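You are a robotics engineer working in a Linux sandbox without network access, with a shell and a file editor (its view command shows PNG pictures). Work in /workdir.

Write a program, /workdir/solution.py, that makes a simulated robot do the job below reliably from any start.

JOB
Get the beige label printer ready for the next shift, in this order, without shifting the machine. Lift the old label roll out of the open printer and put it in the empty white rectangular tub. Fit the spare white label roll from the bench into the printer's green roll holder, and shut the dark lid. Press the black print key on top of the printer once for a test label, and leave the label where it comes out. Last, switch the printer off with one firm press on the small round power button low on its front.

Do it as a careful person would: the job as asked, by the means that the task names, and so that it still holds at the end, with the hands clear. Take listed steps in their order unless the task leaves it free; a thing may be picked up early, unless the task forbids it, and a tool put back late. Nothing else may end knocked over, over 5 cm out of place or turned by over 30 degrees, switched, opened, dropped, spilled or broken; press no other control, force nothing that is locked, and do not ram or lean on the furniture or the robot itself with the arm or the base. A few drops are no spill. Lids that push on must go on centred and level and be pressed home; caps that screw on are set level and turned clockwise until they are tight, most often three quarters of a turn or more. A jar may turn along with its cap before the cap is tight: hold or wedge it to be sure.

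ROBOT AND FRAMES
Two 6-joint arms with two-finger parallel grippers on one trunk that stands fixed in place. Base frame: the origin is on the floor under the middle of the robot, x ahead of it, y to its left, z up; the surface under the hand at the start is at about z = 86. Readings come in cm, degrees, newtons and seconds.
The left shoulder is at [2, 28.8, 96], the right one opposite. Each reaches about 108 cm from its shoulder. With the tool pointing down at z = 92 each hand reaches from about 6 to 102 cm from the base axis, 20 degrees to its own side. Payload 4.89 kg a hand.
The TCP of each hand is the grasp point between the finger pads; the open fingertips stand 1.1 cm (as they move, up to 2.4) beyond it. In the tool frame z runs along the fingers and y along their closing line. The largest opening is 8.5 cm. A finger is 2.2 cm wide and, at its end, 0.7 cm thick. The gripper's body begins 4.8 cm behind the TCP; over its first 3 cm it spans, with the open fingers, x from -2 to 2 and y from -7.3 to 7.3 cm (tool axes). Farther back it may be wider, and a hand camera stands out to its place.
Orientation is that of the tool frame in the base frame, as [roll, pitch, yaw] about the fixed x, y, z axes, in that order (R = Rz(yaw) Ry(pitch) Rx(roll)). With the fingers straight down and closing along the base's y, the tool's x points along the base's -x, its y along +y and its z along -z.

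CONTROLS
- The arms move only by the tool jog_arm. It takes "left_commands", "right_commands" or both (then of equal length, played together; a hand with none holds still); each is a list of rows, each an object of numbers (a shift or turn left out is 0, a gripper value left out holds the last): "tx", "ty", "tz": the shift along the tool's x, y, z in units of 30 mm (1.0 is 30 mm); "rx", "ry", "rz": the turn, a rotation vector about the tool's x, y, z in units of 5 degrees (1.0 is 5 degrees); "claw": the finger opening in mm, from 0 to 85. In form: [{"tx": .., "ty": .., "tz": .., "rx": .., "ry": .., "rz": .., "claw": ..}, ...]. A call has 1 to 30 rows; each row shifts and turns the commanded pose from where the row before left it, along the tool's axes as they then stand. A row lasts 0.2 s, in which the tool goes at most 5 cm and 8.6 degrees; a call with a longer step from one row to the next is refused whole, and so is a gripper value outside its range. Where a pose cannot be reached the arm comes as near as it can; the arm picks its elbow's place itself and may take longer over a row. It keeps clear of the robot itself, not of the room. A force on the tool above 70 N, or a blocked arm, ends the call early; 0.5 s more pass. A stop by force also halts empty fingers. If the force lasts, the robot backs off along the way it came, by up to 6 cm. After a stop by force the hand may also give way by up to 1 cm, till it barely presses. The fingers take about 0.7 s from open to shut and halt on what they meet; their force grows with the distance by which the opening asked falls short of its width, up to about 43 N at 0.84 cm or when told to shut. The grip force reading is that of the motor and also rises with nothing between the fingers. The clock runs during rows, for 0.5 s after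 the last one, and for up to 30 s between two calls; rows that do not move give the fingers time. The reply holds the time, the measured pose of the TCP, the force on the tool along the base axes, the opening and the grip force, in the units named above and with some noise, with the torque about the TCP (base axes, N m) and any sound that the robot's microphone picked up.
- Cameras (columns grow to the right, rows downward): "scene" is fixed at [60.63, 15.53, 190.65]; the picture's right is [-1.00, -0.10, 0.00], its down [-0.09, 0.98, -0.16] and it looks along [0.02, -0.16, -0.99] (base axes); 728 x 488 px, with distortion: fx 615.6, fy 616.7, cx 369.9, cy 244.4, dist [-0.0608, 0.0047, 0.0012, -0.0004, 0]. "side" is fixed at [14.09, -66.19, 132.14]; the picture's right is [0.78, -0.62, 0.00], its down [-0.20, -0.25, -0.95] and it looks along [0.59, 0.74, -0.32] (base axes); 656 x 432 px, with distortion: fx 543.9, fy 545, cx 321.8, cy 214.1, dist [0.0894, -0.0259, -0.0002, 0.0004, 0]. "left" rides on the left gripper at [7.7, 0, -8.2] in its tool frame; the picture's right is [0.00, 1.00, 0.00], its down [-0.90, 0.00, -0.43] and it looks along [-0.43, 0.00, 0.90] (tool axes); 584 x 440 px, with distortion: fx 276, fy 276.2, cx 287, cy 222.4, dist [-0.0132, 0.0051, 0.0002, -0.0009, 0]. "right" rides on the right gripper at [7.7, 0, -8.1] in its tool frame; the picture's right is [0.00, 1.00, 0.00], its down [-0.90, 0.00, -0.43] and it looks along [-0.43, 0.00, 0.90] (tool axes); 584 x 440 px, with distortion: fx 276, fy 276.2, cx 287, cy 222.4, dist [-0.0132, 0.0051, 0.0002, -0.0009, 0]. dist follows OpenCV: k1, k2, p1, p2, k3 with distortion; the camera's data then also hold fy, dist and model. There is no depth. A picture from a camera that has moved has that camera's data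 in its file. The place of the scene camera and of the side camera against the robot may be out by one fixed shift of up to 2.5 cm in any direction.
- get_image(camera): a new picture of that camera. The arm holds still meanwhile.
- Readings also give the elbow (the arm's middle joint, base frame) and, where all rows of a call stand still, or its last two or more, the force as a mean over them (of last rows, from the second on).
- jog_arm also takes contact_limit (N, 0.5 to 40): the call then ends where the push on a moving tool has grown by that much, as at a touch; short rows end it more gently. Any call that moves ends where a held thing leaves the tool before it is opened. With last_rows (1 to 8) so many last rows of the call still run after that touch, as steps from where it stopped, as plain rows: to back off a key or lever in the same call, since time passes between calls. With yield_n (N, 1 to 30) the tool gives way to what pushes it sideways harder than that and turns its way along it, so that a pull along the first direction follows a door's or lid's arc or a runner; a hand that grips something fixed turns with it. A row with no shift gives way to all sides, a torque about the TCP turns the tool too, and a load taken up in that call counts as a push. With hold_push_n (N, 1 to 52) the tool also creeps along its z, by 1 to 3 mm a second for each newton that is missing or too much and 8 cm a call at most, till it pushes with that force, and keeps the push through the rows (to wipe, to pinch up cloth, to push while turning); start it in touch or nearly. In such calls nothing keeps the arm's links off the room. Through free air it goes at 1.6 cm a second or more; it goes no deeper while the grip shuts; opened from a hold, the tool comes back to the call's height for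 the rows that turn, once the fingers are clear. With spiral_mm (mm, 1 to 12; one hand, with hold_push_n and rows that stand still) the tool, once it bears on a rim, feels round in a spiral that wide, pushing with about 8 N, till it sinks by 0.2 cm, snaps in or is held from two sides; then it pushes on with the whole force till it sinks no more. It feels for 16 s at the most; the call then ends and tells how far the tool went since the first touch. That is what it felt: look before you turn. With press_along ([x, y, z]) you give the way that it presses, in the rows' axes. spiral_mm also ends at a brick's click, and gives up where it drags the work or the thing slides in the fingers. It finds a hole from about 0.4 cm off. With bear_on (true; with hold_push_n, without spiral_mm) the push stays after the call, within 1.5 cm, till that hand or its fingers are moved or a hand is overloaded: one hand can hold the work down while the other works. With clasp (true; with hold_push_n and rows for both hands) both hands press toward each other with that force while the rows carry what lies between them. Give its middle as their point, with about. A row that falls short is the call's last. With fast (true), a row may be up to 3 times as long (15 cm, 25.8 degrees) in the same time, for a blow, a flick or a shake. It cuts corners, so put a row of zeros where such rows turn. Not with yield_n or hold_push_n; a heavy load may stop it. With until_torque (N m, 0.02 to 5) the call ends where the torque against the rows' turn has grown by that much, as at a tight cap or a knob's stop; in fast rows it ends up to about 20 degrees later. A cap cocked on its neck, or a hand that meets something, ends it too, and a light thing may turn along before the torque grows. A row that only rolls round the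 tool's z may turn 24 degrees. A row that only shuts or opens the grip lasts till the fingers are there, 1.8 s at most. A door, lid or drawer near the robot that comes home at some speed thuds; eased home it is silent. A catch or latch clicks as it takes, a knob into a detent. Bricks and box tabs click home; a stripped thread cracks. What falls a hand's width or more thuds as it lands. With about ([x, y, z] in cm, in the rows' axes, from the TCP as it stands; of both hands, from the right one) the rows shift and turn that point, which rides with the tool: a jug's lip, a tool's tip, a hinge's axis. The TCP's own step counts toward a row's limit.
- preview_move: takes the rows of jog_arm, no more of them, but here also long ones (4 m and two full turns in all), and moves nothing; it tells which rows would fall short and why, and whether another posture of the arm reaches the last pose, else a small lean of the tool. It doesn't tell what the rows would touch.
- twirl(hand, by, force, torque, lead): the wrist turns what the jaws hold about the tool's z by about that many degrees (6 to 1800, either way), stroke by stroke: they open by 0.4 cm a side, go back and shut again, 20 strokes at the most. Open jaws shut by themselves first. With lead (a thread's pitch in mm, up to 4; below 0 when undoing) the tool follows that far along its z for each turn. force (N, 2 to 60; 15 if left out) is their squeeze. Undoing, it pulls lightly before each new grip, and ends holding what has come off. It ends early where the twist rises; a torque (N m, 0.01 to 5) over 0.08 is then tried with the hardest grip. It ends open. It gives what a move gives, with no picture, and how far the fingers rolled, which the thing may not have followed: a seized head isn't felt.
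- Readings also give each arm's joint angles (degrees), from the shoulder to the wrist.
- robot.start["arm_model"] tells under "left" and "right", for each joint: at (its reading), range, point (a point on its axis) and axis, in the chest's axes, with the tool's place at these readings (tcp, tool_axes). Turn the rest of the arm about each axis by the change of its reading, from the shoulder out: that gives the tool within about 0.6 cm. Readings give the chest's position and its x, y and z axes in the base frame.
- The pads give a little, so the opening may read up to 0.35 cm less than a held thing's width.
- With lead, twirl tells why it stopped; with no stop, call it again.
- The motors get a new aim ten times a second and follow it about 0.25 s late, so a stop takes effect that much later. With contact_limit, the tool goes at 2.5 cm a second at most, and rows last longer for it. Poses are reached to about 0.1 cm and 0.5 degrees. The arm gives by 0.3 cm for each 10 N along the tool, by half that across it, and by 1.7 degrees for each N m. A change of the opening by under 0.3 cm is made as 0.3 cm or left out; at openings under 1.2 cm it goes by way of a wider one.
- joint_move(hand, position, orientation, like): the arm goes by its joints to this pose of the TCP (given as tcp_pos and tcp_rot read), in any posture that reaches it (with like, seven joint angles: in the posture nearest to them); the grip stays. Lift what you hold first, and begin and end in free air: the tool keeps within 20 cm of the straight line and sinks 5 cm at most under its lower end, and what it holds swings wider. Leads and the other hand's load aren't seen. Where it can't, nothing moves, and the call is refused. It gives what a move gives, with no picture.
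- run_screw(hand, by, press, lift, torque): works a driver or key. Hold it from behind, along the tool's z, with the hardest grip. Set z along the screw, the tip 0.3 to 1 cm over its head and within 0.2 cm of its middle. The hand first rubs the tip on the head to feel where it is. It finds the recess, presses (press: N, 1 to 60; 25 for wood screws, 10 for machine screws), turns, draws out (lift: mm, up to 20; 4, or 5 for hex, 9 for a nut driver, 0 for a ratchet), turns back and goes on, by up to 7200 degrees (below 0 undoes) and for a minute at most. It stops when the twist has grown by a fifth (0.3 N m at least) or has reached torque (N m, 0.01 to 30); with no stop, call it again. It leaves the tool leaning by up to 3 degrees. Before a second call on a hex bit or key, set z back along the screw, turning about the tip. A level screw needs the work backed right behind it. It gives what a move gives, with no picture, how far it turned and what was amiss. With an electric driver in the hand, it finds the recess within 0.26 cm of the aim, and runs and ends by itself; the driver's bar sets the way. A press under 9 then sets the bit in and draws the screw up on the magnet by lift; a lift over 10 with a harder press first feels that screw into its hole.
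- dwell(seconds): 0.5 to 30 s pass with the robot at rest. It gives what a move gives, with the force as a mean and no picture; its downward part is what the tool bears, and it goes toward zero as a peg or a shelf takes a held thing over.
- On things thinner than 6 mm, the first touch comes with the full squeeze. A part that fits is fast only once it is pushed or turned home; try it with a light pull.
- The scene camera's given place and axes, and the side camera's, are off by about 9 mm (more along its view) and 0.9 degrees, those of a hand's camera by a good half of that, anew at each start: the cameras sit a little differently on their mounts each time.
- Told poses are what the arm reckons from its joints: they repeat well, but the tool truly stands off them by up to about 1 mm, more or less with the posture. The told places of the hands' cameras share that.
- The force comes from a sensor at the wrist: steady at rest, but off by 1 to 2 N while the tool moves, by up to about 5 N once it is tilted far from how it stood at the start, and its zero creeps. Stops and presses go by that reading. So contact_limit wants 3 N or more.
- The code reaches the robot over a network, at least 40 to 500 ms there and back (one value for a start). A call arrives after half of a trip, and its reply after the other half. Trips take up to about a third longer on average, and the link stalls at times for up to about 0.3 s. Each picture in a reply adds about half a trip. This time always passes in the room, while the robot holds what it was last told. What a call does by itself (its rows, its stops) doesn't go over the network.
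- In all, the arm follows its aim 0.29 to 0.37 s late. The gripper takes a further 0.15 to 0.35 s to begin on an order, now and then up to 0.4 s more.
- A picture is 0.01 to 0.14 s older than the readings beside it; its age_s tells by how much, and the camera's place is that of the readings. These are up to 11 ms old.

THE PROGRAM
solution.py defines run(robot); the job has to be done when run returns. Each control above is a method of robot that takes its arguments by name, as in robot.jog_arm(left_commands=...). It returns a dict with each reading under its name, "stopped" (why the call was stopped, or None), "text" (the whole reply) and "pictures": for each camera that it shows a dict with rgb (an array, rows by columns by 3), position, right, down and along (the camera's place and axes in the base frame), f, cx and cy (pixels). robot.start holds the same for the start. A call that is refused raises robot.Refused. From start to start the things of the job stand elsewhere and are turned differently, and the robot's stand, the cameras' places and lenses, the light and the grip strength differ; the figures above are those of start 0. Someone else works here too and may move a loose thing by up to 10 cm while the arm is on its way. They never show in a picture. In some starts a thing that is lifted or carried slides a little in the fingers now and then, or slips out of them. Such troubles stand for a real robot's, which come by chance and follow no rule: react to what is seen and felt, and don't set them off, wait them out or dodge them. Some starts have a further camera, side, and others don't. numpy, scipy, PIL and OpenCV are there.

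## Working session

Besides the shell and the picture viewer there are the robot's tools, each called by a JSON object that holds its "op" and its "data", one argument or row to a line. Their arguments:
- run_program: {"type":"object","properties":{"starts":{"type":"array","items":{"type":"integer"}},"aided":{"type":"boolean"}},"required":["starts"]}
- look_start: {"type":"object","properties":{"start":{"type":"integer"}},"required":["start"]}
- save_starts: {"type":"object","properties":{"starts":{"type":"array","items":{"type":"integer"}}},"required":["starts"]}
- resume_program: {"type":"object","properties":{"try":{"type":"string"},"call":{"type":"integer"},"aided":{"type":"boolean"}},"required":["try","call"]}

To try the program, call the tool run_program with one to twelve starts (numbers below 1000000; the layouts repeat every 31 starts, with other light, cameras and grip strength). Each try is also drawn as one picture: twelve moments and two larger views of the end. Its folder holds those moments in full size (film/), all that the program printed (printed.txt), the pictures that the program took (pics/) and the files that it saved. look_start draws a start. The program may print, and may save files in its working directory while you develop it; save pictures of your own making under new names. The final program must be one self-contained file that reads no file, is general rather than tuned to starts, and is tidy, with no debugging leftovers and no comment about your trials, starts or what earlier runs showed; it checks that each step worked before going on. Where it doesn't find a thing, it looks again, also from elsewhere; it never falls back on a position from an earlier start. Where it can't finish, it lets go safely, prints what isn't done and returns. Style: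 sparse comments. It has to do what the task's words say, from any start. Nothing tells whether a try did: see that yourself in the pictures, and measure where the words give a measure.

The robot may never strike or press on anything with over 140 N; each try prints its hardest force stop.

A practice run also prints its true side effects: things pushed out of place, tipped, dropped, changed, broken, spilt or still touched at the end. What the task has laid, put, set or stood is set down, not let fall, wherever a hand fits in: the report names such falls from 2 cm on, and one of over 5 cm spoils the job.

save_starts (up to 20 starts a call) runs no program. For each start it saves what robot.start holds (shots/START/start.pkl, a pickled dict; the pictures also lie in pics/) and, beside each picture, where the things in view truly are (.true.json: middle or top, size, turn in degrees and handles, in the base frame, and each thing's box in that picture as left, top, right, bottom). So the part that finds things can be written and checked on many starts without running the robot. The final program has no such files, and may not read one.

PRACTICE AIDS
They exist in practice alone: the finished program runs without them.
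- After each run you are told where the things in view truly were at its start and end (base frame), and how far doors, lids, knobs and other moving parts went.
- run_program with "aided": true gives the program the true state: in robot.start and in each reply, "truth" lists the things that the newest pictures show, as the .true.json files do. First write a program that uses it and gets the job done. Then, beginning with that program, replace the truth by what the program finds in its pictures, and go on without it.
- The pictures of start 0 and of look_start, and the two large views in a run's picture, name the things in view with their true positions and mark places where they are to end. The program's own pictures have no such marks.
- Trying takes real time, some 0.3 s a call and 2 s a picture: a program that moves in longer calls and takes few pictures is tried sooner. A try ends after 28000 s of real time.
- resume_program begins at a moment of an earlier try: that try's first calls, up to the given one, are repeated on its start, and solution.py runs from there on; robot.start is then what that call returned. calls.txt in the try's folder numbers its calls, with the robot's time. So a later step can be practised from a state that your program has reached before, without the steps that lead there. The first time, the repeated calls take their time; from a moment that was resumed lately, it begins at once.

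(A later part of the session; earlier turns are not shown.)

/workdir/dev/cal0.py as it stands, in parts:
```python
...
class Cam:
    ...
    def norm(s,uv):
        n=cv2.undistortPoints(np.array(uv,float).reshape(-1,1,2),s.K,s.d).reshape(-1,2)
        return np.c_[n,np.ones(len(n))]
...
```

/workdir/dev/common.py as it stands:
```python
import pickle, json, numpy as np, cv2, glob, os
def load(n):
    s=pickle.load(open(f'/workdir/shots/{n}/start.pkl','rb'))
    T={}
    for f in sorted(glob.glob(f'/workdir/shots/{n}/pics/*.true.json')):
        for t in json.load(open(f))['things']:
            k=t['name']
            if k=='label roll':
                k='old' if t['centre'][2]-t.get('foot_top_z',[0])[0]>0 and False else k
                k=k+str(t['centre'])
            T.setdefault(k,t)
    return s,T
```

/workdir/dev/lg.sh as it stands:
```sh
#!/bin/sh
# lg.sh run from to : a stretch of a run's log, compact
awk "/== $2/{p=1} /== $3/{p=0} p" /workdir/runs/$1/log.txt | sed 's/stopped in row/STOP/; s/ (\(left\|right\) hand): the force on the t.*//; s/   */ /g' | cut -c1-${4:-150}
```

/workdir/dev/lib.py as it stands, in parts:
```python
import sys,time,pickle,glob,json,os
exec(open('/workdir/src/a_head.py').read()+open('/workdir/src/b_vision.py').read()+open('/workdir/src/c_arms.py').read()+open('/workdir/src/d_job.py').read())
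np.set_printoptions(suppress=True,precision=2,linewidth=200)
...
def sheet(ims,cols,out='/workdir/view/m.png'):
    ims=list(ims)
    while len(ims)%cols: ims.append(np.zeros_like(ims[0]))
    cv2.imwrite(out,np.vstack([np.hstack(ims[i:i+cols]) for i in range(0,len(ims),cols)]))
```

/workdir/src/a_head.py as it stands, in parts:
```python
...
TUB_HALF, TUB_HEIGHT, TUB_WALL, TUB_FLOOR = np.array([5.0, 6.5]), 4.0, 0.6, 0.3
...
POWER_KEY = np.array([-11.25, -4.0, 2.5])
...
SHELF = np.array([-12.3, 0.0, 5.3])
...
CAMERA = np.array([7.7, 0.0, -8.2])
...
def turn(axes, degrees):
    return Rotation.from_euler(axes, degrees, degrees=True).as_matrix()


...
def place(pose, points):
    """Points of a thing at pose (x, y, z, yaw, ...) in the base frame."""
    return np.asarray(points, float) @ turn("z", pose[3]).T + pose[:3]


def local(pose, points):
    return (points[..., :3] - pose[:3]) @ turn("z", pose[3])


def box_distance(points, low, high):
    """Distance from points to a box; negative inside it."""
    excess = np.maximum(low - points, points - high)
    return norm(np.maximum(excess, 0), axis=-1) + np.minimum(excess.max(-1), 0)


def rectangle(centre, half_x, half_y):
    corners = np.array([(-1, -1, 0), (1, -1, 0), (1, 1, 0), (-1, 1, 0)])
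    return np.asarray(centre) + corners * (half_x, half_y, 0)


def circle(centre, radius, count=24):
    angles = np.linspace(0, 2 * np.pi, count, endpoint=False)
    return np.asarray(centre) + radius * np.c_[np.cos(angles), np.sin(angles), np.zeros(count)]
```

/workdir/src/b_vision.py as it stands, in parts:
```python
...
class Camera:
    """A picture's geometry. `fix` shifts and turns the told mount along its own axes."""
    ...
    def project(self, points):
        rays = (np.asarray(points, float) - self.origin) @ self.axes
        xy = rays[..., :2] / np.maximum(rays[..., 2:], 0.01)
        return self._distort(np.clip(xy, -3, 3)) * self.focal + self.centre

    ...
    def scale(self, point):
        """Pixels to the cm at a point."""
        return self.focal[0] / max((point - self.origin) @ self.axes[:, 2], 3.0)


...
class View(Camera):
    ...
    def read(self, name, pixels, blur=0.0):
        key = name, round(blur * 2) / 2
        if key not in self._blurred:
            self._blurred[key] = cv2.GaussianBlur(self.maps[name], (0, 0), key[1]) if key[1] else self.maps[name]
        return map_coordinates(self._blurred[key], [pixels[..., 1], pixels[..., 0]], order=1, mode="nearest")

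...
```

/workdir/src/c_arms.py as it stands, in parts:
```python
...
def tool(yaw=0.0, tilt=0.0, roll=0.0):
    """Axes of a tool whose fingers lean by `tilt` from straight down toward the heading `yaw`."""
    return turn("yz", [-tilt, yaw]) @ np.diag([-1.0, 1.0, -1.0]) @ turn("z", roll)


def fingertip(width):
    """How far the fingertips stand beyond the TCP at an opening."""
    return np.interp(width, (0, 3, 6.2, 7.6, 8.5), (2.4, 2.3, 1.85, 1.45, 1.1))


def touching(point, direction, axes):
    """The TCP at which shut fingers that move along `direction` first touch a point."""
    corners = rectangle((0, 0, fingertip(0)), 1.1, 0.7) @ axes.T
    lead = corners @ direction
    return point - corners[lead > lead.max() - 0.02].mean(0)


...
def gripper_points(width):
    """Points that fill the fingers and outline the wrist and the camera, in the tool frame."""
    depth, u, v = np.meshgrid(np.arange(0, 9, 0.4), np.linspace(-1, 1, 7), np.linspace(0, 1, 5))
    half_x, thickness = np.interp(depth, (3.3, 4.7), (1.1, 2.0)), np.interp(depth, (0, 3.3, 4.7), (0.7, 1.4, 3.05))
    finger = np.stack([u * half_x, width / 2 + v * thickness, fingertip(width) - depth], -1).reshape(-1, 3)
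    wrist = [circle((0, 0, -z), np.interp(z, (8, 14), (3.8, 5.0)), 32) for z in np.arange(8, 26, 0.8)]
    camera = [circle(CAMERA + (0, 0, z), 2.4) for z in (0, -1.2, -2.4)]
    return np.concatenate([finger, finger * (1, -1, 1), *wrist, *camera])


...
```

```bash
cd /workdir && dev/lg.sh 017_start30 remove_old fit_spare | tail -14; echo; dev/lg.sh 017_start33 survey fit_spare | head -24; echo;  dev/lg.sh 017_start34 survey fit_spare
```

```text
 #50 t68.0 right 13 [6] -> [84.1, 9.84, 93.93] F[-0.8, 0.0, -0.7] w7.64 
 #51 t70.2 right 1 [] -> [84.09, 9.87, 93.97] F[-0.6, -1.5, 1.8] w6.2 
 #53 t73.4 right 7 [9] -> [84.1, 9.87, 96.94] F[-0.2, -0.5, -2.7] w6.2 
 v18 #56 right [ 72.72 -10.73 105.28] | roll [72.2, -10.7, 101.7] -90.0
 find_tub: [ 68.65 -10.62 85.96 332.61] s0.96 | [ 95.03 23.68 85.96 116.59] s0.00
 choose: [ 68.71 -10.5 93.52] z[ 0.08 0.15 -0.98] y[-0.89 0.46 0. ] [0.77 0. 3.58] 6.2
 #59 t86.6 right 19 [6] -> [68.69, -10.59, 94.27] F[-1.0, 0.0, -1.5] w6.2 
 #60 t89.4 right 19 [4] -> [68.68, -10.49, 93.58] F[-0.3, -1.1, -1.5] w6.2 STOP 11
 #61 t90.8 right 1 [] -> [68.68, -10.49, 93.59] F[-0.2, -1.2, 0.3] w7.6 
 v19 #66 right [ 70.42 -5.59 104.64] | roll [68.6, -10.5, 89.9] -27.0
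 v20 #69 right [ 70.51 -15.63 104.64] | 
 find_rolls: [ 68.69 -10.56 89.99 -0.89 0.46 -0.03] s0.50 | [67.78 26.01 87.58 0.11 0.84 -0.54] s0.31
 v21 #72 right [ 69.59 -10.61 105.48] | 
 find_tub: [ 68.71 -10.67 85.96 332.58] s0.95 | [ 84.41 16.1 85.96 148.96] s0.00

== survey t 21.2 call 16
 find_printer: [86.9 10.73 85.99 -0.66] s0.53 | [ 83.95 11.88 85.99 -25.98] s0.06
 find_printer: [85.29 9.49 85.99 -0.58] s0.49 | [88.47 20.74 85.99 62.31] s0.05
 v11 #20 left [ 79.09 10.84 119.77] | roll [84.7, 10.0, 90.4] -90.0; tub [63.9, -21.3, 86.2] -177.0; roll [67.3, 26.0, 89.5] -90.0; nter [82.2, 10.0, 
 find_printer: [84.73 9.8 85.99 -0.09] s0.38 | [115.89 -0.09 85.99 -56.67] s0.02
 find_rolls: [69.29 27.78 89.49 -0.01 0.99 0.14] s0.44 | [87.72 11.85 89.49 0.06 -0.98 -0.2 ] s0.42
 find_rolls: [67.59 25.94 89.49 -0.01 -1. 0.06] s0.48 | [86.2 8.97 89.49 0.05 0.99 -0.16] s0.39
 v12 #23 left [ 71.08 32.72 104.6 ] | 
 v13 #26 left [ 71.08 22.81 104.7 ] | 
 find_rolls: [67.3 25.95 89.6 0. -1. 0. ] s0.57 | [95.11 38.69 91.25 0.56 0.01 0.83] s0.17
== remove_old_roll t 44.5 call 28
 find_tub: [ 65.94 -21.12 85.99 2.89] s0.03 | [ 30.06 -25.44 85.99 0.39] s0.00
 find_tub: [ 64.36 -22.46 85.99 183.39] s0.29 | [ 98.21 -62.28 85.99 231.81] s0.00
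 v14 #31 right [ 66.93 -21.06 105.39] | 
 find_tub: [ 64.04 -21.34 85.99 2.96] s0.97 | [ 95.39 23.35 85.99 272.38] s0.00
 v15 #36 right [ 79.52 9.62 106.37] | 
 find_printer: [84.84 9.89 85.99 -0.07] s0.55 | [96.7 5.74 85.99 12.74] s0.03
 v16 #42 right [ 77.42 14.2 104.64] | 
 v17 #45 right [ 85.07 4.76 104.78] | 
 find_rolls: [84.82 9.93 90.38 0.01 -1. -0. ] s0.43 | [93.11 8.29 90.62 0.58 -0.01 0.81] s0.20
 choose: [84.09 9.89 93.98] z[ 0.41 -0. -0.91] y[0. 1. 0.] [0.77 0. 3.58] 6.2
 #49 t65.3 right 1 [] -> [85.07, 4.77, 104.78] F[-0.5, 0.1, 0.1] w7.65 
 #52 t71.8 right 14 [6] -> [84.06, 9.87, 93.96] F[-0.2, -0.6, -0.3] w7.59 
 #53 t74.0 right 1 [] -> [84.06, 9.88, 93.99] F[0.0, -0.8, -0.2] w6.21 

== survey t 20.7 call 16
 find_printer: [80.85 5.01 86.05 -0.02] s0.46 | [ 99.47 -57.26 86.05 57.95] s0.06
 find_printer: [81.94 7.68 86.05 -0.89] s0.47 | [108.11 -45.43 86.05 -26.83] s0.10
 v11 #19 left [ 73.12 5. 119.75] | roll [79.7, 5.0, 90.4] -90.0; tub [75.4, -34.8, 86.2] 4.0; roll [62.3, 21.0, 89.5] -90.0; nter [77.2, 5.0, 90.7] -9
 find_printer: [79.94 4.9 86.05 0.02] s0.32 | [114.97 3.01 86.05 30.65] s0.03
 find_rolls: [62.98 21.6 89.55 -0.02 1. 0.07] s0.48 | [81.02 5.03 90.45 -0.01 1. 0.01] s0.36
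 find_rolls: [64.21 24.39 89.55 0.05 1. -0.01] s0.35 | [53.21 44.23 89.55 0.03 -0.61 -0.79] s0.28
 v12 #22 left [ 64.79 26.6 104.74] | 
 v13 #25 left [ 64.86 16.62 104.78] | 
 find_rolls: [62.47 21.11 89.63 -0. 1. 0.01] s0.55 | [100.7 -33.01 91.59 -0.08 0.07 -0.99] s0.19
== remove_old_roll t 42.1 call 27
 find_tub: [ 77.41 -36.4 86.05 3.96] s0.49 | [ 85.39 7.37 86.05 269.92] s0.07
 find_tub: [ 77.16 -33.6 86.05 182.02] s0.59 | [69.07 31.34 86.05 90.05] s0.00
 v14 #31 right [ 78.39 -36.46 105.47] | 
 find_tub: [ 75.48 -34.71 86.05 3.62] s0.98 | [ 91.47 -64.8 86.05 158.26] s0.00
 v15 #34 right [ 76.11 4.93 106.41] | 
 find_printer: [79.74 5.05 86.05 -0.03] s0.56 | [89.44 19.27 86.05 61.12] s0.02
 v16 #39 right [ 75.53 9.71 104.8 ] | 
 v17 #42 right [ 80.24 -0.13 104.86] | 
 find_rolls: [79.77 5.11 90.51 0. -1. -0.01] s0.48 | [69.7 2.84 93.2 0.02 -1. 0. ] s0.18
 choose: [79.42 5.05 93.91] z[ 0.17 -0. -0.98] y[0. 1. 0.] [0.28 0. 3.47] 6.2
 #44 t62.3 right 1 [] -> [80.24, -0.12, 104.86] F[-1.0, -1.1, -0.4] w7.63 
 #47 t68.7 right 13 [6] -> [79.46, 5.04, 93.94] F[-0.7, -0.8, 0.4] w7.6 
 #48 t70.7 right 1 [] -> [79.46, 5.03, 93.94] F[-0.3, -1.4, 0.1] w6.21 
 #50 t73.9 right 7 [9] -> [79.48, 5.07, 96.87] F[-0.7, -0.7, -1.9] w6.21 
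 v18 #53 right [ 79.44 -34.62 105.45] | roll [79.4, -34.6, 101.9] -90.0
 find_tub: [ 75.42 -34.73 86.05 3.52] s0.98 | [ 91.47 -64.83 86.05 160.04] s0.00
 choose: [ 75.1 -34.75 93.41] z[ 0.17 0.01 -0.98] y[-0.06 1. 0. ] [0.28 0. 3.47] 6.2
 #56 t87.4 right 19 [6] -> [75.06, -34.76, 94.2] F[-1.7, -1.2, -1.8] w6.21 
 #57 t90.0 right 19 [4] -> [75.06, -34.78, 93.53] F[-0.7, -0.5, -1.1] w6.21 STOP 10
 #58 t91.4 right 1 [] -> [75.07, -34.78, 93.55] F[-0.5, -0.4, 1.1] w7.57 
 v19 #63 right [ 77.26 -29.71 104.82] | roll [74.9, -34.8, 89.9] -87.0; tub [75.4, -34.8, 86.2] 3.0
 v20 #66 right [ 77.25 -39.69 104.72] | 
 find_rolls: [103.1 -40.75 96.73 -0.42 0.02 -0.91] s0.34 | [105.35 -38.49 92.45 -0.4 -0.08 -0.91] s0.29
 v21 #72 right [ 98.64 -36.03 104.7 ] | 
 v22 #78 right [ 98.6 -45.55 104.76] | 
 find_rolls: [107.15 -41.84 93.58 0.6 0.07 0.8 ] s0.29 | [106.94 -38.68 93.68 0.64 -0.09 0.76] s0.28
 v23 #84 right [102.66 -37.05 104.76] | 
 v24 #90 right [102.59 -46.65 104.74] | 
 find_rolls: [101.49 -40.12 89.82 0.74 -0.02 0.67] s0.36 | [107. -38.28 89.58 0.74 -0.01 0.67] s0.28
 find_rolls: [62.97 21.62 89.55 0.01 -1. -0.07] s0.48 | [ 77.1 -36.95 89.55 0.02 0.98 -0.22] s0.37
 v25 #97 right [ 78.98 -31.95 104.73] | 
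 v26 #100 right [ 78.96 -41.9 104.73] | 
 find_rolls: [ 74.97 -34.67 89.99 -0.07 1. 0.02] s0.54 | [101.94 -39.85 89.99 -0.45 0.04 -0.89] s0.30
 v27 #103 right [ 76.41 -34.72 105.53] | 
 find_tub: [ 75.53 -34.7 86.05 3.45] s0.93 | [ 91.42 -64.78 86.05 159.52] s0.00
```

```bash
cd /workdir && ls runs/017_start30/film runs/017_start30 | tr '\n' ' '; grep -n "tub \[" runs/017_start30/log.txt | cut -c1-200; dev/lg.sh 017_start30 switch_off xxx; for r in runs/017_*; do echo $r $(grep "fit_spare_roll t" -A200 $r/log.txt | grep -o " tub \[[^]]*\] [-0-9.]*"); done
```

```text
runs/017_start30: calls.txt film film.png log.txt pics printed.txt solution.py v11.pkl v12.pkl v13.pkl v14.pkl v15.pkl v16.pkl v17.pkl v18.pkl v19.pkl v20.pkl v21.pkl v22.pkl v23.pkl v24.pkl v25.pkl v26.pkl v27.pkl v28.pkl v29.pkl v30.pkl v31.pkl v32.pkl v33.pkl  runs/017_start30/film: 00_0s.png 01_21s.png 02_42s.png 03_52s.png 04_73s.png 05_92s.png 06_109s.png 07_132s.png 08_160s.png 09_184s.png 10_221s.png 11_250s.png 7: v11 #19 left [ 76.81  10.83 119.59] | roll [84.7, 10.0, 90.4] -90.0;  tub [68.7, -10.6, 86.2] -27.0; roll [67.3, 26.0, 89.5] -90.0; nter [82.2, 10.0, 90.7] -90.0
88: v33 #147 left [ 81.     9.85 106.21] | roll [69.1, -10.7, 90.0] -31.0;  tub [69.2, -10.8, 86.2] -32.0
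== switch_off t 212.6 call 132
 #133 t214.8 left 1 [] -> [80.92, 9.93, 106.29] F[-0.6, 0.3, -0.3] w0.0 
 v32 #137 left [ 80.93 9.93 106.2 ] | 
 find_printer: [84.72 9.86 85.96 -0.18] s0.41 | [83.43 20.56 85.96 12.46] s0.05
 darker_than_panel: 10 -0.12
 #139 t228.6 left 7 [6] -> [69.93, 4.72, 89.23] F[-1.2, 0.0, -0.3] w0.0 
 #140 t229.9 left 2 [6] -> [70.37, 4.67, 89.16] F[-1.6, 0.3, 0.2] w0.0 
 #141 t235.4 left 26 [5, 3] -> [70.06, 4.68, 89.22] F[-0.4, 0.4, -0.1] w0.0 click
 v33 #147 left [ 81. 9.85 106.21] | roll [69.1, -10.7, 90.0] -31.0; tub [69.2, -10.8, 86.2] -32.0
 find_printer: [84.76 9.87 85.96 -0.29] s0.41 | [83.71 19.98 85.96 14.83] s0.02
 darker_than_panel: 10 1.26
real time 474.6591513156891 cpu 34.985179922
runs/017_start11
runs/017_start27
runs/017_start29
runs/017_start30 tub [69.2, -10.8, 86.2] -32.0
runs/017_start31
runs/017_start32
runs/017_start33
runs/017_start34
runs/017_start35
runs/017_start36
runs/017_start37
runs/017_start38
```

View /workdir/runs/017_start30/film.png

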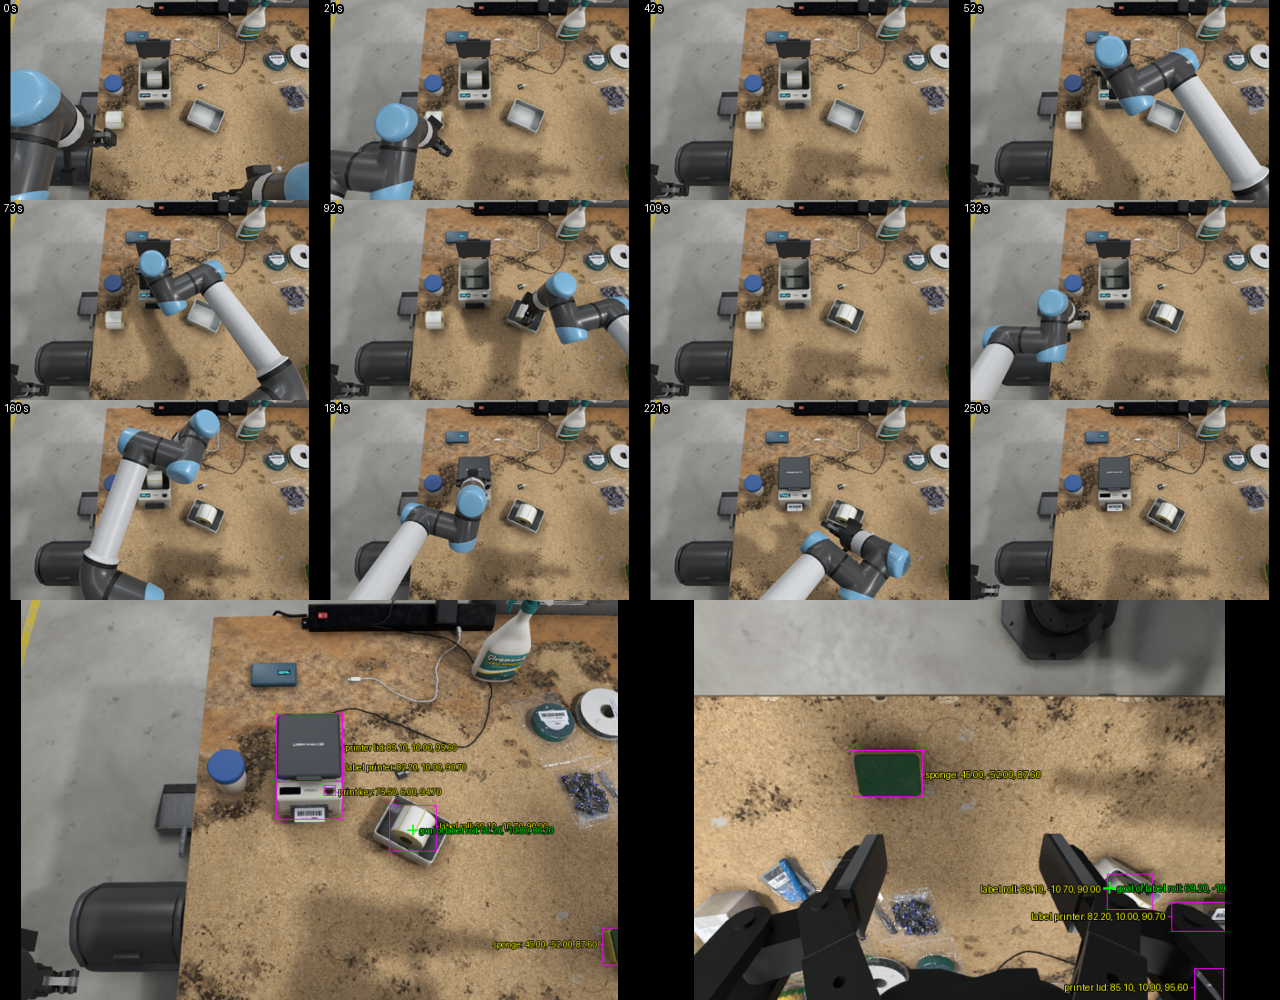

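```bash
cd /workdir && cat dev/kin.py | head -60; cat dev/t14.py | head -40; cat > dev/t21.py <<'E'
exec(open('dev/lib.py').read())
P=np.array([84.7,10,86,0]); tub=np.array([68.7,-10.6,86,-27])
axes=tool(45,50,70); pos=touching(place(P,POWER_KEY),np.array([1.,0,0]),axes)
print(pos,axes,'cam',pos+axes@CAMERA)
pts=gripper_points(0)
for off in ((-10,-6,12),(-7.5,-4.5,7.5),(-5,-3,3),(-1.2,0,0),(0,0,0)):
    w=pos+off+pts@axes.T; own=local(tub,w)
    d=box_distance(own,np.r_[-TUB_HALF,0],np.r_[TUB_HALF,4]); d2=box_distance(own,np.array([-3.1,-3.6,0]),np.array([3.1,3.6,7.5]))
    print(off,d.min().round(1),pts[d.argmin()],d2.min().round(1),pts[d2.argmin()], 'z',w[:,2].min().round(1))
E
python3 dev/t21.py
```

```text
import pickle
_M=pickle.load(open('/workdir/shots/0/start.pkl','rb'))['arm_model']
def fk(h,q):
    m=_M[h]; R=np.eye(3); t=np.zeros(3); pts=[]
    for i,k in enumerate((0,1,3,4,5,6)):
        p=np.array(m['point'][k]); a=np.array(m['axis'][k]); pts.append(R@p+t)
        r=Rotation.from_rotvec(a*(q[i]-m['at'][k]),degrees=True).as_matrix()
        t=t+R@(p-r@p); R=R@r
    return R@m['tcp']+t+[0,0,96],R@np.array(m['tool_axes']).T,np.array(pts)+[0,0,96]
def ik(h,p,A,q0=None):
    m=_M[h]; idx=[0,1,3,4,5,6]; q=np.array(m['at'])[idx] if q0 is None else q0
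    p0,A0,_=fk(h,q); rv=Rotation.from_matrix(A0.T@A).as_rotvec()
    for s in np.linspace(.25,1,4):
        pp=p0+s*(p-p0); AA=A0@Rotation.from_rotvec(rv*s).as_matrix()
        def res(q):
            a,B,_=fk(h,q); return np.r_[a-pp,20*Rotation.from_matrix(AA.T@B).as_rotvec()]
        r=least_squares(res,q,bounds=np.array(m['range'])[idx].T); q=r.x
    return q,norm(r.fun),fk(h,q)[2]
exec(open('dev/lib.py').read()); exec(open('dev/kin.py').read())
class R: start=pickle.load(open('shots/0/start.pkl','rb'))
j=Job(R); j.tub=np.array([64.5,-15.4,86,102.])
for h in (j.left,j.right): h.reaches=lambda *p,h=h:all(ik(h.name,*q)[1]<.1 for q in (p[0],p[-1]))
def show(name,h,ce,opt):
    t0=time.time()
    try: c=j.choose(h,ce,opt)
    except OutOfReach: print(name,h.name,'FAR',round(time.time()-t0,1)); return
    if c is None: print(name,None,round(time.time()-t0,1)); return
    p,A,l=c
    print(name,h.name,local(j.printer,p).round(1),'z',A[:,2],'y',A[:,1],l.centre.round(1),l.width,'clear %.2f'%j.clearance(gripper_points(OPENINGS[l.width]),p,A),round(time.time()-t0,1)); return c
for px in (79.7,84.7):
  j.printer=np.array([px,15,86,0.])
  for name,loc,yaw,lean in (('seat',(0,0,4.4),0,0),('s11',(-2.1,-.6,6.6),3,39),('V+',(0,-.4,6.6),0,39),('V-',(-.2,.3,6.5),0,-48),('x-1',(-1,.3,6.5),0,-48),('x2',(2,-.6,6.6),3,39),('upright',(-1.3,-10.8,3.1),0,89),('wall',(-1,6.1,12.3),0,0)):
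    roll=np.r_[place(j.printer,loc),turn('xz',[lean,yaw])[:,1]]
    for h in (j.right,j.left):
        c=show(name,h,roll[:3],grasps(roll))
[71.12  4.79 89.25] [[-0.82  0.19  0.54]
 [ 0.51  0.67  0.54]
 [-0.26  0.72 -0.64]] cam [60.36  4.27 92.5 ]
(-10, -6, 12) 10.4 [-1.1 -0.7  2.4] 9.0 [-1.1 -0.7  2.4] z 98.9
(-7.5, -4.5, 7.5) 6.1 [-1.1 -0.7  2.4] 5.6 [-2.   -3.05 -2.4 ] z 94.4
(-5, -3, 3) 2.4 [-2.   -3.05 -2.4 ] 3.6 [-2.   -3.05 -4.  ] z 89.9
(-1.2, 0, 0) 1.8 [-2.   -3.05 -6.  ] 2.3 [ -3.03  -3.03 -10.4 ] z 86.9
(0, 0, 0) 2.0 [-0.74 -3.73 -8.  ] 1.8 [ -2.47  -3.69 -11.2 ] z 86.9
```

View /workdir/runs/017_start30/film/10_221s.png

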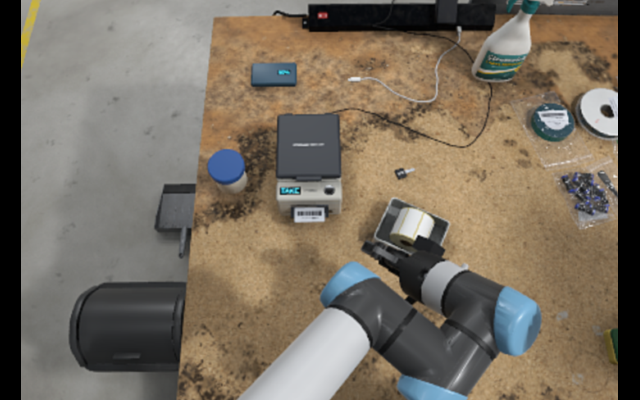

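```bash
cd /workdir && cat > dev/t22.py <<'E'
import sys; sys.path.insert(0,'dev')
from common import load
exec(open('dev/lib.py').read())
ims=[]
for n in range(40):
    s,T=load(n)
    for cam in ('side','scene'):
        if cam not in s['pictures']: continue
        c=Camera(s['pictures'][cam]); im=s['pictures'][cam]['rgb'][...,::-1]
        for h in ('left','right'):
            p=np.array(s[h+'_tcp_pos']); A=turn('xyz',s[h+'_tcp_rot'])
            q=c.project(p+A@(0,0,-10)); sc=c.scale(p)
            r=int(19*sc)
            if cam=='side' and r*.7<q[0]<im.shape[1]-r*.7 and r*.7<q[1]<im.shape[0]-r*.7:
                print(n,cam,h,q,sc,(c.origin-p)@A/norm(c.origin-p))
                M=np.array([[210/r,0,210-q[0]*210/r],[0,210/r,210-q[1]*210/r]])
                o=cv2.warpAffine(im,M,(420,420),flags=cv2.INTER_CUBIC)
                for u in c.project(p+gripper_points(8.5)[::11]@A.T): cv2.circle(o,tuple((M@np.r_[u,1]).astype(int)),0,(0,255,0),-1)
                ims.append(o)
sheet(ims[:8],4)
E
python3 dev/t22.py | head -8
```

```text
5 side right [448.59  81.87] 5.309077636999881 [ 0.47  0.88 -0.04]
12 side left [304.28 198.78] 4.923784211076729 [ 0.47  0.55 -0.69]
12 side right [428.36 110.31] 3.8828226188408346 [ 0.36  0.74 -0.56]
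13 side left [465.48 184.06] 7.407713779486855 [ 0.37  0.62 -0.69]
13 side right [537.51 121.52] 5.76225088756606 [ 0.34  0.73 -0.59]
15 side left [444.84 205.08] 7.413462352128362 [ 0.22  0.6  -0.77]
15 side right [545.62 106.74] 5.44424689861766 [ 0.17  0.77 -0.62]
17 side right [134.63 161.2 ] 7.735295114688928 [ 0.15 -0.76 -0.64]
```

View /workdir/view/m.png

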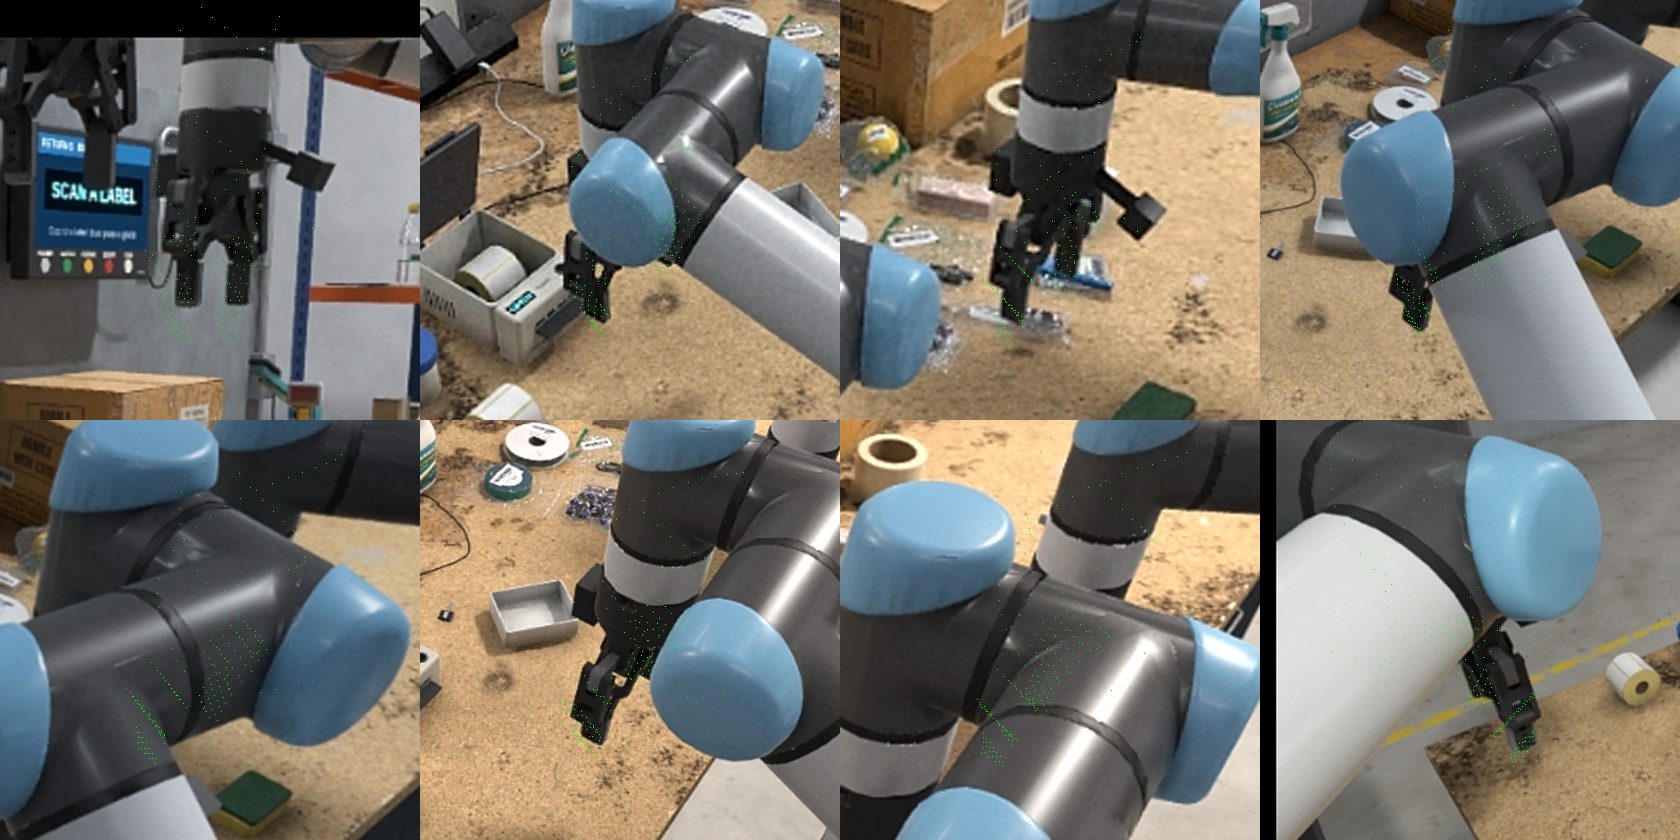

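```bash
cd /workdir && python3 - <<'E'
s=open('src/c_arms.py').read()
s=s.replace('''    """Points that fill the fingers and outline the wrist and the camera, in the tool frame."""''','''    """Points that fill the fingers and outline the wrist, its connector and the camera, in the tool frame."""''')
s=s.replace('''    return np.concatenate([finger, finger * (1, -1, 1), *wrist, *camera])''','''    connector = [rectangle((-5.5, 0, -z), 1.0, half_y) for z in np.arange(10, 15) for half_y in (0.7, 2.1)]
    return np.concatenate([finger, finger * (1, -1, 1), *wrist, *connector, *camera])''')
open('src/c_arms.py','w').write(s)
E
python3 dev/t21.py | tail -5
cat > dev/t23.py <<'E'
import sys; sys.path.insert(0,'dev')
from common import load
exec(open('dev/lib.py').read())
L=[]
for n in range(31):
    s,T=load(n); pr=np.array(T['label printer']['centre'])+[2.5,0,0]; tub=T['sorting tub']
    L.append(np.r_[np.array(tub['top'][:2])-pr[:2],0,tub['yaw']])
L=np.array(L); print(L[np.argsort(-L[:,1])][:9])
pts=gripper_points(0); R=[]
for yaw,tilt,roll in itertools.product((10,15,20,25,30,35,45),(40,45,50,55,60),range(-180,180,15)):
    axes=tool(yaw,tilt,roll); pos=touching(POWER_KEY,np.array([1.,0,0]),axes)
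    w=pos+pts@axes.T
    shelf=min(box_distance(w+d,SHELF-(1.2,3.75,1.0),SHELF+(1.2,3.75,.2)).min() for d in ((0,0,0),(-1.2,0,0),(.3,0,0)))
    label=min(box_distance(w+d,np.array([-16,-3.2,5.2]),np.array([-11,3.2,6.5])).min() for d in ((0,0,0),(-1.2,0,0)))
    far=norm(w[:,1:]-POWER_KEY[1:],axis=1)>.75
    face=(POWER_KEY[0]-w[far,0]).min()
    if min(shelf,label)<.3 or w[:,2].min()<.6 or face<.1: continue
    t=min(min(box_distance(local(tb,w),np.r_[-TUB_HALF,0],np.r_[TUB_HALF,4]).min(),box_distance(local(tb,w),np.array([-4,-4,0]),np.array([4,4,7.5])).min()) for tb in L[L[:,1]>-26])
    R.append((yaw,tilt,roll,shelf,label,w[:,2].min(),face,t))
R=np.array(R)
for y in np.unique(R[:,0]):
    r=R[R[:,0]==y]; print(r[np.argsort(-np.minimum(r[:,7],4)-3*np.minimum(r[:,3],.8))][:4])
E
python3 dev/t23.py
```

```text
(-10, -6, 12) 10.4 [-1.1 -0.7  2.4] 9.0 [-1.1 -0.7  2.4] z 98.9
(-7.5, -4.5, 7.5) 6.1 [-1.1 -0.7  2.4] 5.6 [-2.   -3.05 -2.4 ] z 94.4
(-5, -3, 3) 2.4 [-2.   -3.05 -2.4 ] 3.6 [-2.   -3.05 -4.  ] z 89.9
(-1.2, 0, 0) 1.8 [-2.   -3.05 -6.  ] 2.3 [ -3.03  -3.03 -10.4 ] z 86.9
(0, 0, 0) 2.0 [-0.74 -3.73 -8.  ] 1.8 [ -2.47  -3.69 -11.2 ] z 86.9
[[ -23.4  -20.3    0.    -5. ]
 [ -15.2  -20.4    0.   102. ]
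 [ -16.   -20.6    0.   -27. ]
 [ -18.3  -22.1    0.    -2. ]
 [ -15.8  -22.2    0.    66. ]
 [ -13.2  -23.9    0.   100. ]
 [ -15.3  -25.     0.   -42. ]
 [ -22.1  -25.1    0.   176. ]
 [ -16.5  -26.     0.  -148. ]]
[[ 10.    55.   120.     0.65   0.39   0.61   0.15   2.3 ]
 [ 10.    55.   -60.     0.65   0.39   0.61   0.15  -0.91]]
[[ 15.    45.   120.     0.57   0.36   0.86   0.13   3.05]
 [ 15.    45.   -60.     0.57   0.36   0.86   0.13  -0.13]]
[[ 25.    45.   135.     0.73   0.51   0.7    0.17   1.73]
 [ 25.    45.   -45.     0.73   0.51   0.7    0.17  -0.86]]
[[ 30.    40.   135.     0.75   0.6    0.86   0.13   1.69]
 [ 30.    40.   -45.     0.75   0.6    0.86   0.13  -1.  ]]
[[ 35.    45.   150.     0.77   0.58   0.66   0.24   0.76]
 [ 35.    45.   -30.     0.77   0.58   0.66   0.24  -1.34]]
[[  45.     45.    165.      0.63    0.65    0.74    0.22    0.12]
 [  45.     55.     75.      0.53    0.44    0.93    0.18   -0.05]
 [  45.     60.     75.      0.74    0.71    0.84    0.14   -0.92]
 [  45.     50.   -180.      0.34    0.35    0.81    0.31   -0.38]]
```

```bash
cd /workdir && python3 - <<'E'
s=open('src/c_arms.py').read()
old=s[s.index('    depth, u, v = np.meshgrid'):s.index('    wrist = [circle')]
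new='''    depth, u, v = np.meshgrid(np.arange(0, 10, 0.4), np.linspace(-1, 1, 7), np.linspace(0, 1, 5))
    half_x = np.interp(depth, (3.3, 4.7), (1.1, 2.0))
    thickness = np.interp(depth, (0, 3.3, 4.7, 8.4), (0.7, 1.4, 3.05, max(3.05, 6.4 - width / 2)))
    finger = np.stack([u * half_x, width / 2 + v * thickness, fingertip(width) - depth], -1).reshape(-1, 3)
'''
s=s.replace(old,new)
open('src/c_arms.py','w').write(s)
E
python3 dev/t21.py | tail -5;  python3 dev/t23.py | tail -n +10
```

```text
(-10, -6, 12) 10.4 [-1.1 -0.7  2.4] 9.0 [-1.1 -0.7  2.4] z 98.9
(-7.5, -4.5, 7.5) 6.1 [-1.1 -0.7  2.4] 5.5 [-2.   -3.14 -2.4 ] z 94.4
(-5, -3, 3) 2.3 [-2.   -3.14 -2.4 ] 3.2 [-2.   -4.59 -4.  ] z 89.9
(-1.2, 0, 0) -0.5 [-2.   -6.04 -5.6 ] 1.9 [-2.  -6.4 -7.2] z 86.9
(0, 0, 0) -0.8 [-1.33 -6.4  -6.4 ] 1.6 [-2.  -6.4 -7.2] z 86.9
[[ 10.    55.   120.     0.65   0.39   0.61   0.15   2.3 ]
 [ 10.    55.   -60.     0.65   0.39   0.61   0.15  -0.91]]
[[ 15.    45.   120.     0.57   0.36   0.86   0.13   3.05]
 [ 15.    45.   -60.     0.57   0.36   0.86   0.13  -0.13]]
[[ 25.    45.   135.     0.73   0.49   0.7    0.17   1.73]
 [ 25.    45.   -45.     0.73   0.49   0.7    0.17  -0.86]]
[[ 35.    45.   150.     0.77   0.57   0.66   0.19   0.76]
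 [ 35.    45.   -30.     0.77   0.57   0.66   0.19  -1.34]]
[[  45.     55.     75.      0.53    0.39    0.93    0.18   -0.86]
 [  45.     50.   -180.      0.34    0.32    0.81    0.11   -0.38]
 [  45.     55.   -180.      0.55    0.63    0.7     0.45   -1.23]
 [  45.     60.   -165.      0.3     0.62    0.66    0.58   -0.97]]
```

```bash
cd /workdir && cat > dev/t23.py <<'E'
import sys; sys.path.insert(0,'dev')
from common import load
exec(open('dev/lib.py').read())
L=[]
for n in range(31):
    s,T=load(n); pr=np.array(T['label printer']['centre'])+[2.5,0,0]; tub=T['sorting tub']
    L.append(np.r_[np.array(tub['top'][:2])-pr[:2],0,tub['yaw']])
print({k:v for k,v in T.items() if 'power' in k or 'printer' in k})
L=np.array(L); L=L[L[:,1]>-25.5]
pts=gripper_points(0); R=[]
def ev(yaw,tilt,roll):
    axes=tool(yaw,tilt,roll); pos=touching(POWER_KEY,np.array([1.,0,0]),axes)
    w=pos+pts@axes.T
    if w[:,2].min()<.4: return
    n=w[norm(w-POWER_KEY,axis=1)<8]
    shelf=min(box_distance(n+d,SHELF-(1.2,3.75,1.0),SHELF+(1.2,3.75,.2)).min() for d in ((0,0,0),(-1.2,0,0),(.3,0,0)))
    label=min(box_distance(n+d,np.array([-14.8,-3.1,5.2]),np.array([-11,3.1,6.5])).min() for d in ((0.3,0,0),(-1.2,0,0)))
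    far=norm(w[:,1:]-POWER_KEY[1:],axis=1)>.75
    face=(POWER_KEY[0]-w[far,0]).min()
    if min(shelf,label)<.2: return
    t=min(min(box_distance(local(tb,w),np.r_[-TUB_HALF,0],np.r_[TUB_HALF,4]).min(),box_distance(local(tb,w),np.array([-4,-4,0]),np.array([4,4,7.5])).min()) for tb in L)
    return (yaw,tilt,roll,shelf,label,w[:,2].min(),face,t)
print('now',np.array(ev(45,50,70)))
R=np.array([r for a in itertools.product(range(-10,50,5),range(35,70,5),range(-180,180,10)) if (r:=ev(*a))])
R=R[R[:,6]>.12]
for y in np.unique(R[:,0]):
    r=R[R[:,0]==y]; sc=np.min([r[:,3],r[:,4],r[:,5]-.1,r[:,7]/2.5],axis=0); print(r[np.argsort(-sc)][:3])
E
python3 dev/t23.py
```

```text
{'printer lid': {'name': 'printer lid', 'centre': [91.7, 10.0, 102.6], 'handles': [[90.5, 10.0, 110.3]], 'moves': 'turns', 'axis': [0.0, 1.0, 0.0], 'pivot': [92.7, 10.0, 95.0], 'now': 78.0, 'shut_open': [0.0, 105.0], 'box': [141, 372, 240, 450]}, 'printer power key': {'name': 'printer power key', 'centre': [73.5, 6.0, 88.5], 'handles': [[73.4, 6.0, 88.5]], 'moves': 'slides', 'axis': [1.0, 0.0, 0.0], 'now': -0.0, 'shut_open': [0.0, 0.2]}, 'label printer': {'name': 'label printer', 'centre': [82.2, 10.0, 90.7], 'size': [13.0, 22.0, 9.4], 'yaw': -90.0, 'tilt': 0, 'foot_top_z': [86.0, 95.4], 'box': [169, 266, 246, 373]}}
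now [45.   50.   70.    0.49  0.72  0.92  0.16 -0.81]
[[  5.    55.   110.     0.44   0.41   0.81   0.12   2.76]
 [  5.    55.   120.     0.46   0.29   0.61   0.23   3.13]
 [  5.    50.   -70.     0.27   0.21   0.92   0.15   0.8 ]]
[[ 10.    55.   120.     0.65   0.58   0.61   0.15   2.3 ]
 [ 10.    50.   120.     0.54   0.45   0.73   0.18   2.86]
 [ 10.    50.   130.     0.43   0.37   0.6    0.3    3.22]]
[[ 15.    45.   120.     0.57   0.61   0.86   0.13   3.05]
 [ 15.    50.   130.     0.62   0.6    0.6    0.22   2.47]
 [ 15.    40.   120.     0.46   0.42   1.01   0.16   3.49]]
[[ 20.    45.   130.     0.63   0.71   0.74   0.18   2.45]
 [ 20.    50.   130.     0.79   0.89   0.6    0.14   1.64]
 [ 20.    40.   130.     0.48   0.48   0.9    0.22   2.77]]
[[ 25.    40.   130.     0.66   0.82   0.9    0.13   2.18]
 [ 25.    45.   140.     0.64   0.71   0.67   0.24   1.93]
 [ 25.    40.   140.     0.43   0.52   0.84   0.27   2.27]]
[[ 30.    45.   150.     0.58   0.77   0.66   0.31   1.41]
 [ 30.    45.   140.     0.81   1.04   0.67   0.16   1.02]
 [ 30.    45.   160.     0.35   0.42   0.7    0.44   1.62]]
[[ 35.    45.   160.     0.5    0.66   0.7    0.35   0.86]
 [ 35.    45.   150.     0.77   1.04   0.66   0.19   0.76]
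 [ 35.    45.   170.     0.24   0.24   0.8    0.52   1.21]]
[[  40.     55.     80.      0.29    0.4     1.06    0.28    0.46]
 [  40.     50.   -180.      0.27    0.47    0.81    0.54   -0.03]
 [  40.     55.   -100.      0.29    0.4     1.06    0.28   -0.06]]
[[  45.     45.     70.      0.28    0.41    1.04    0.2    -0.29]
 [  45.     55.     80.      0.37    0.7     1.06    0.24   -0.37]
 [  45.     55.   -170.      0.24    0.79    0.73    0.54   -0.43]]
```

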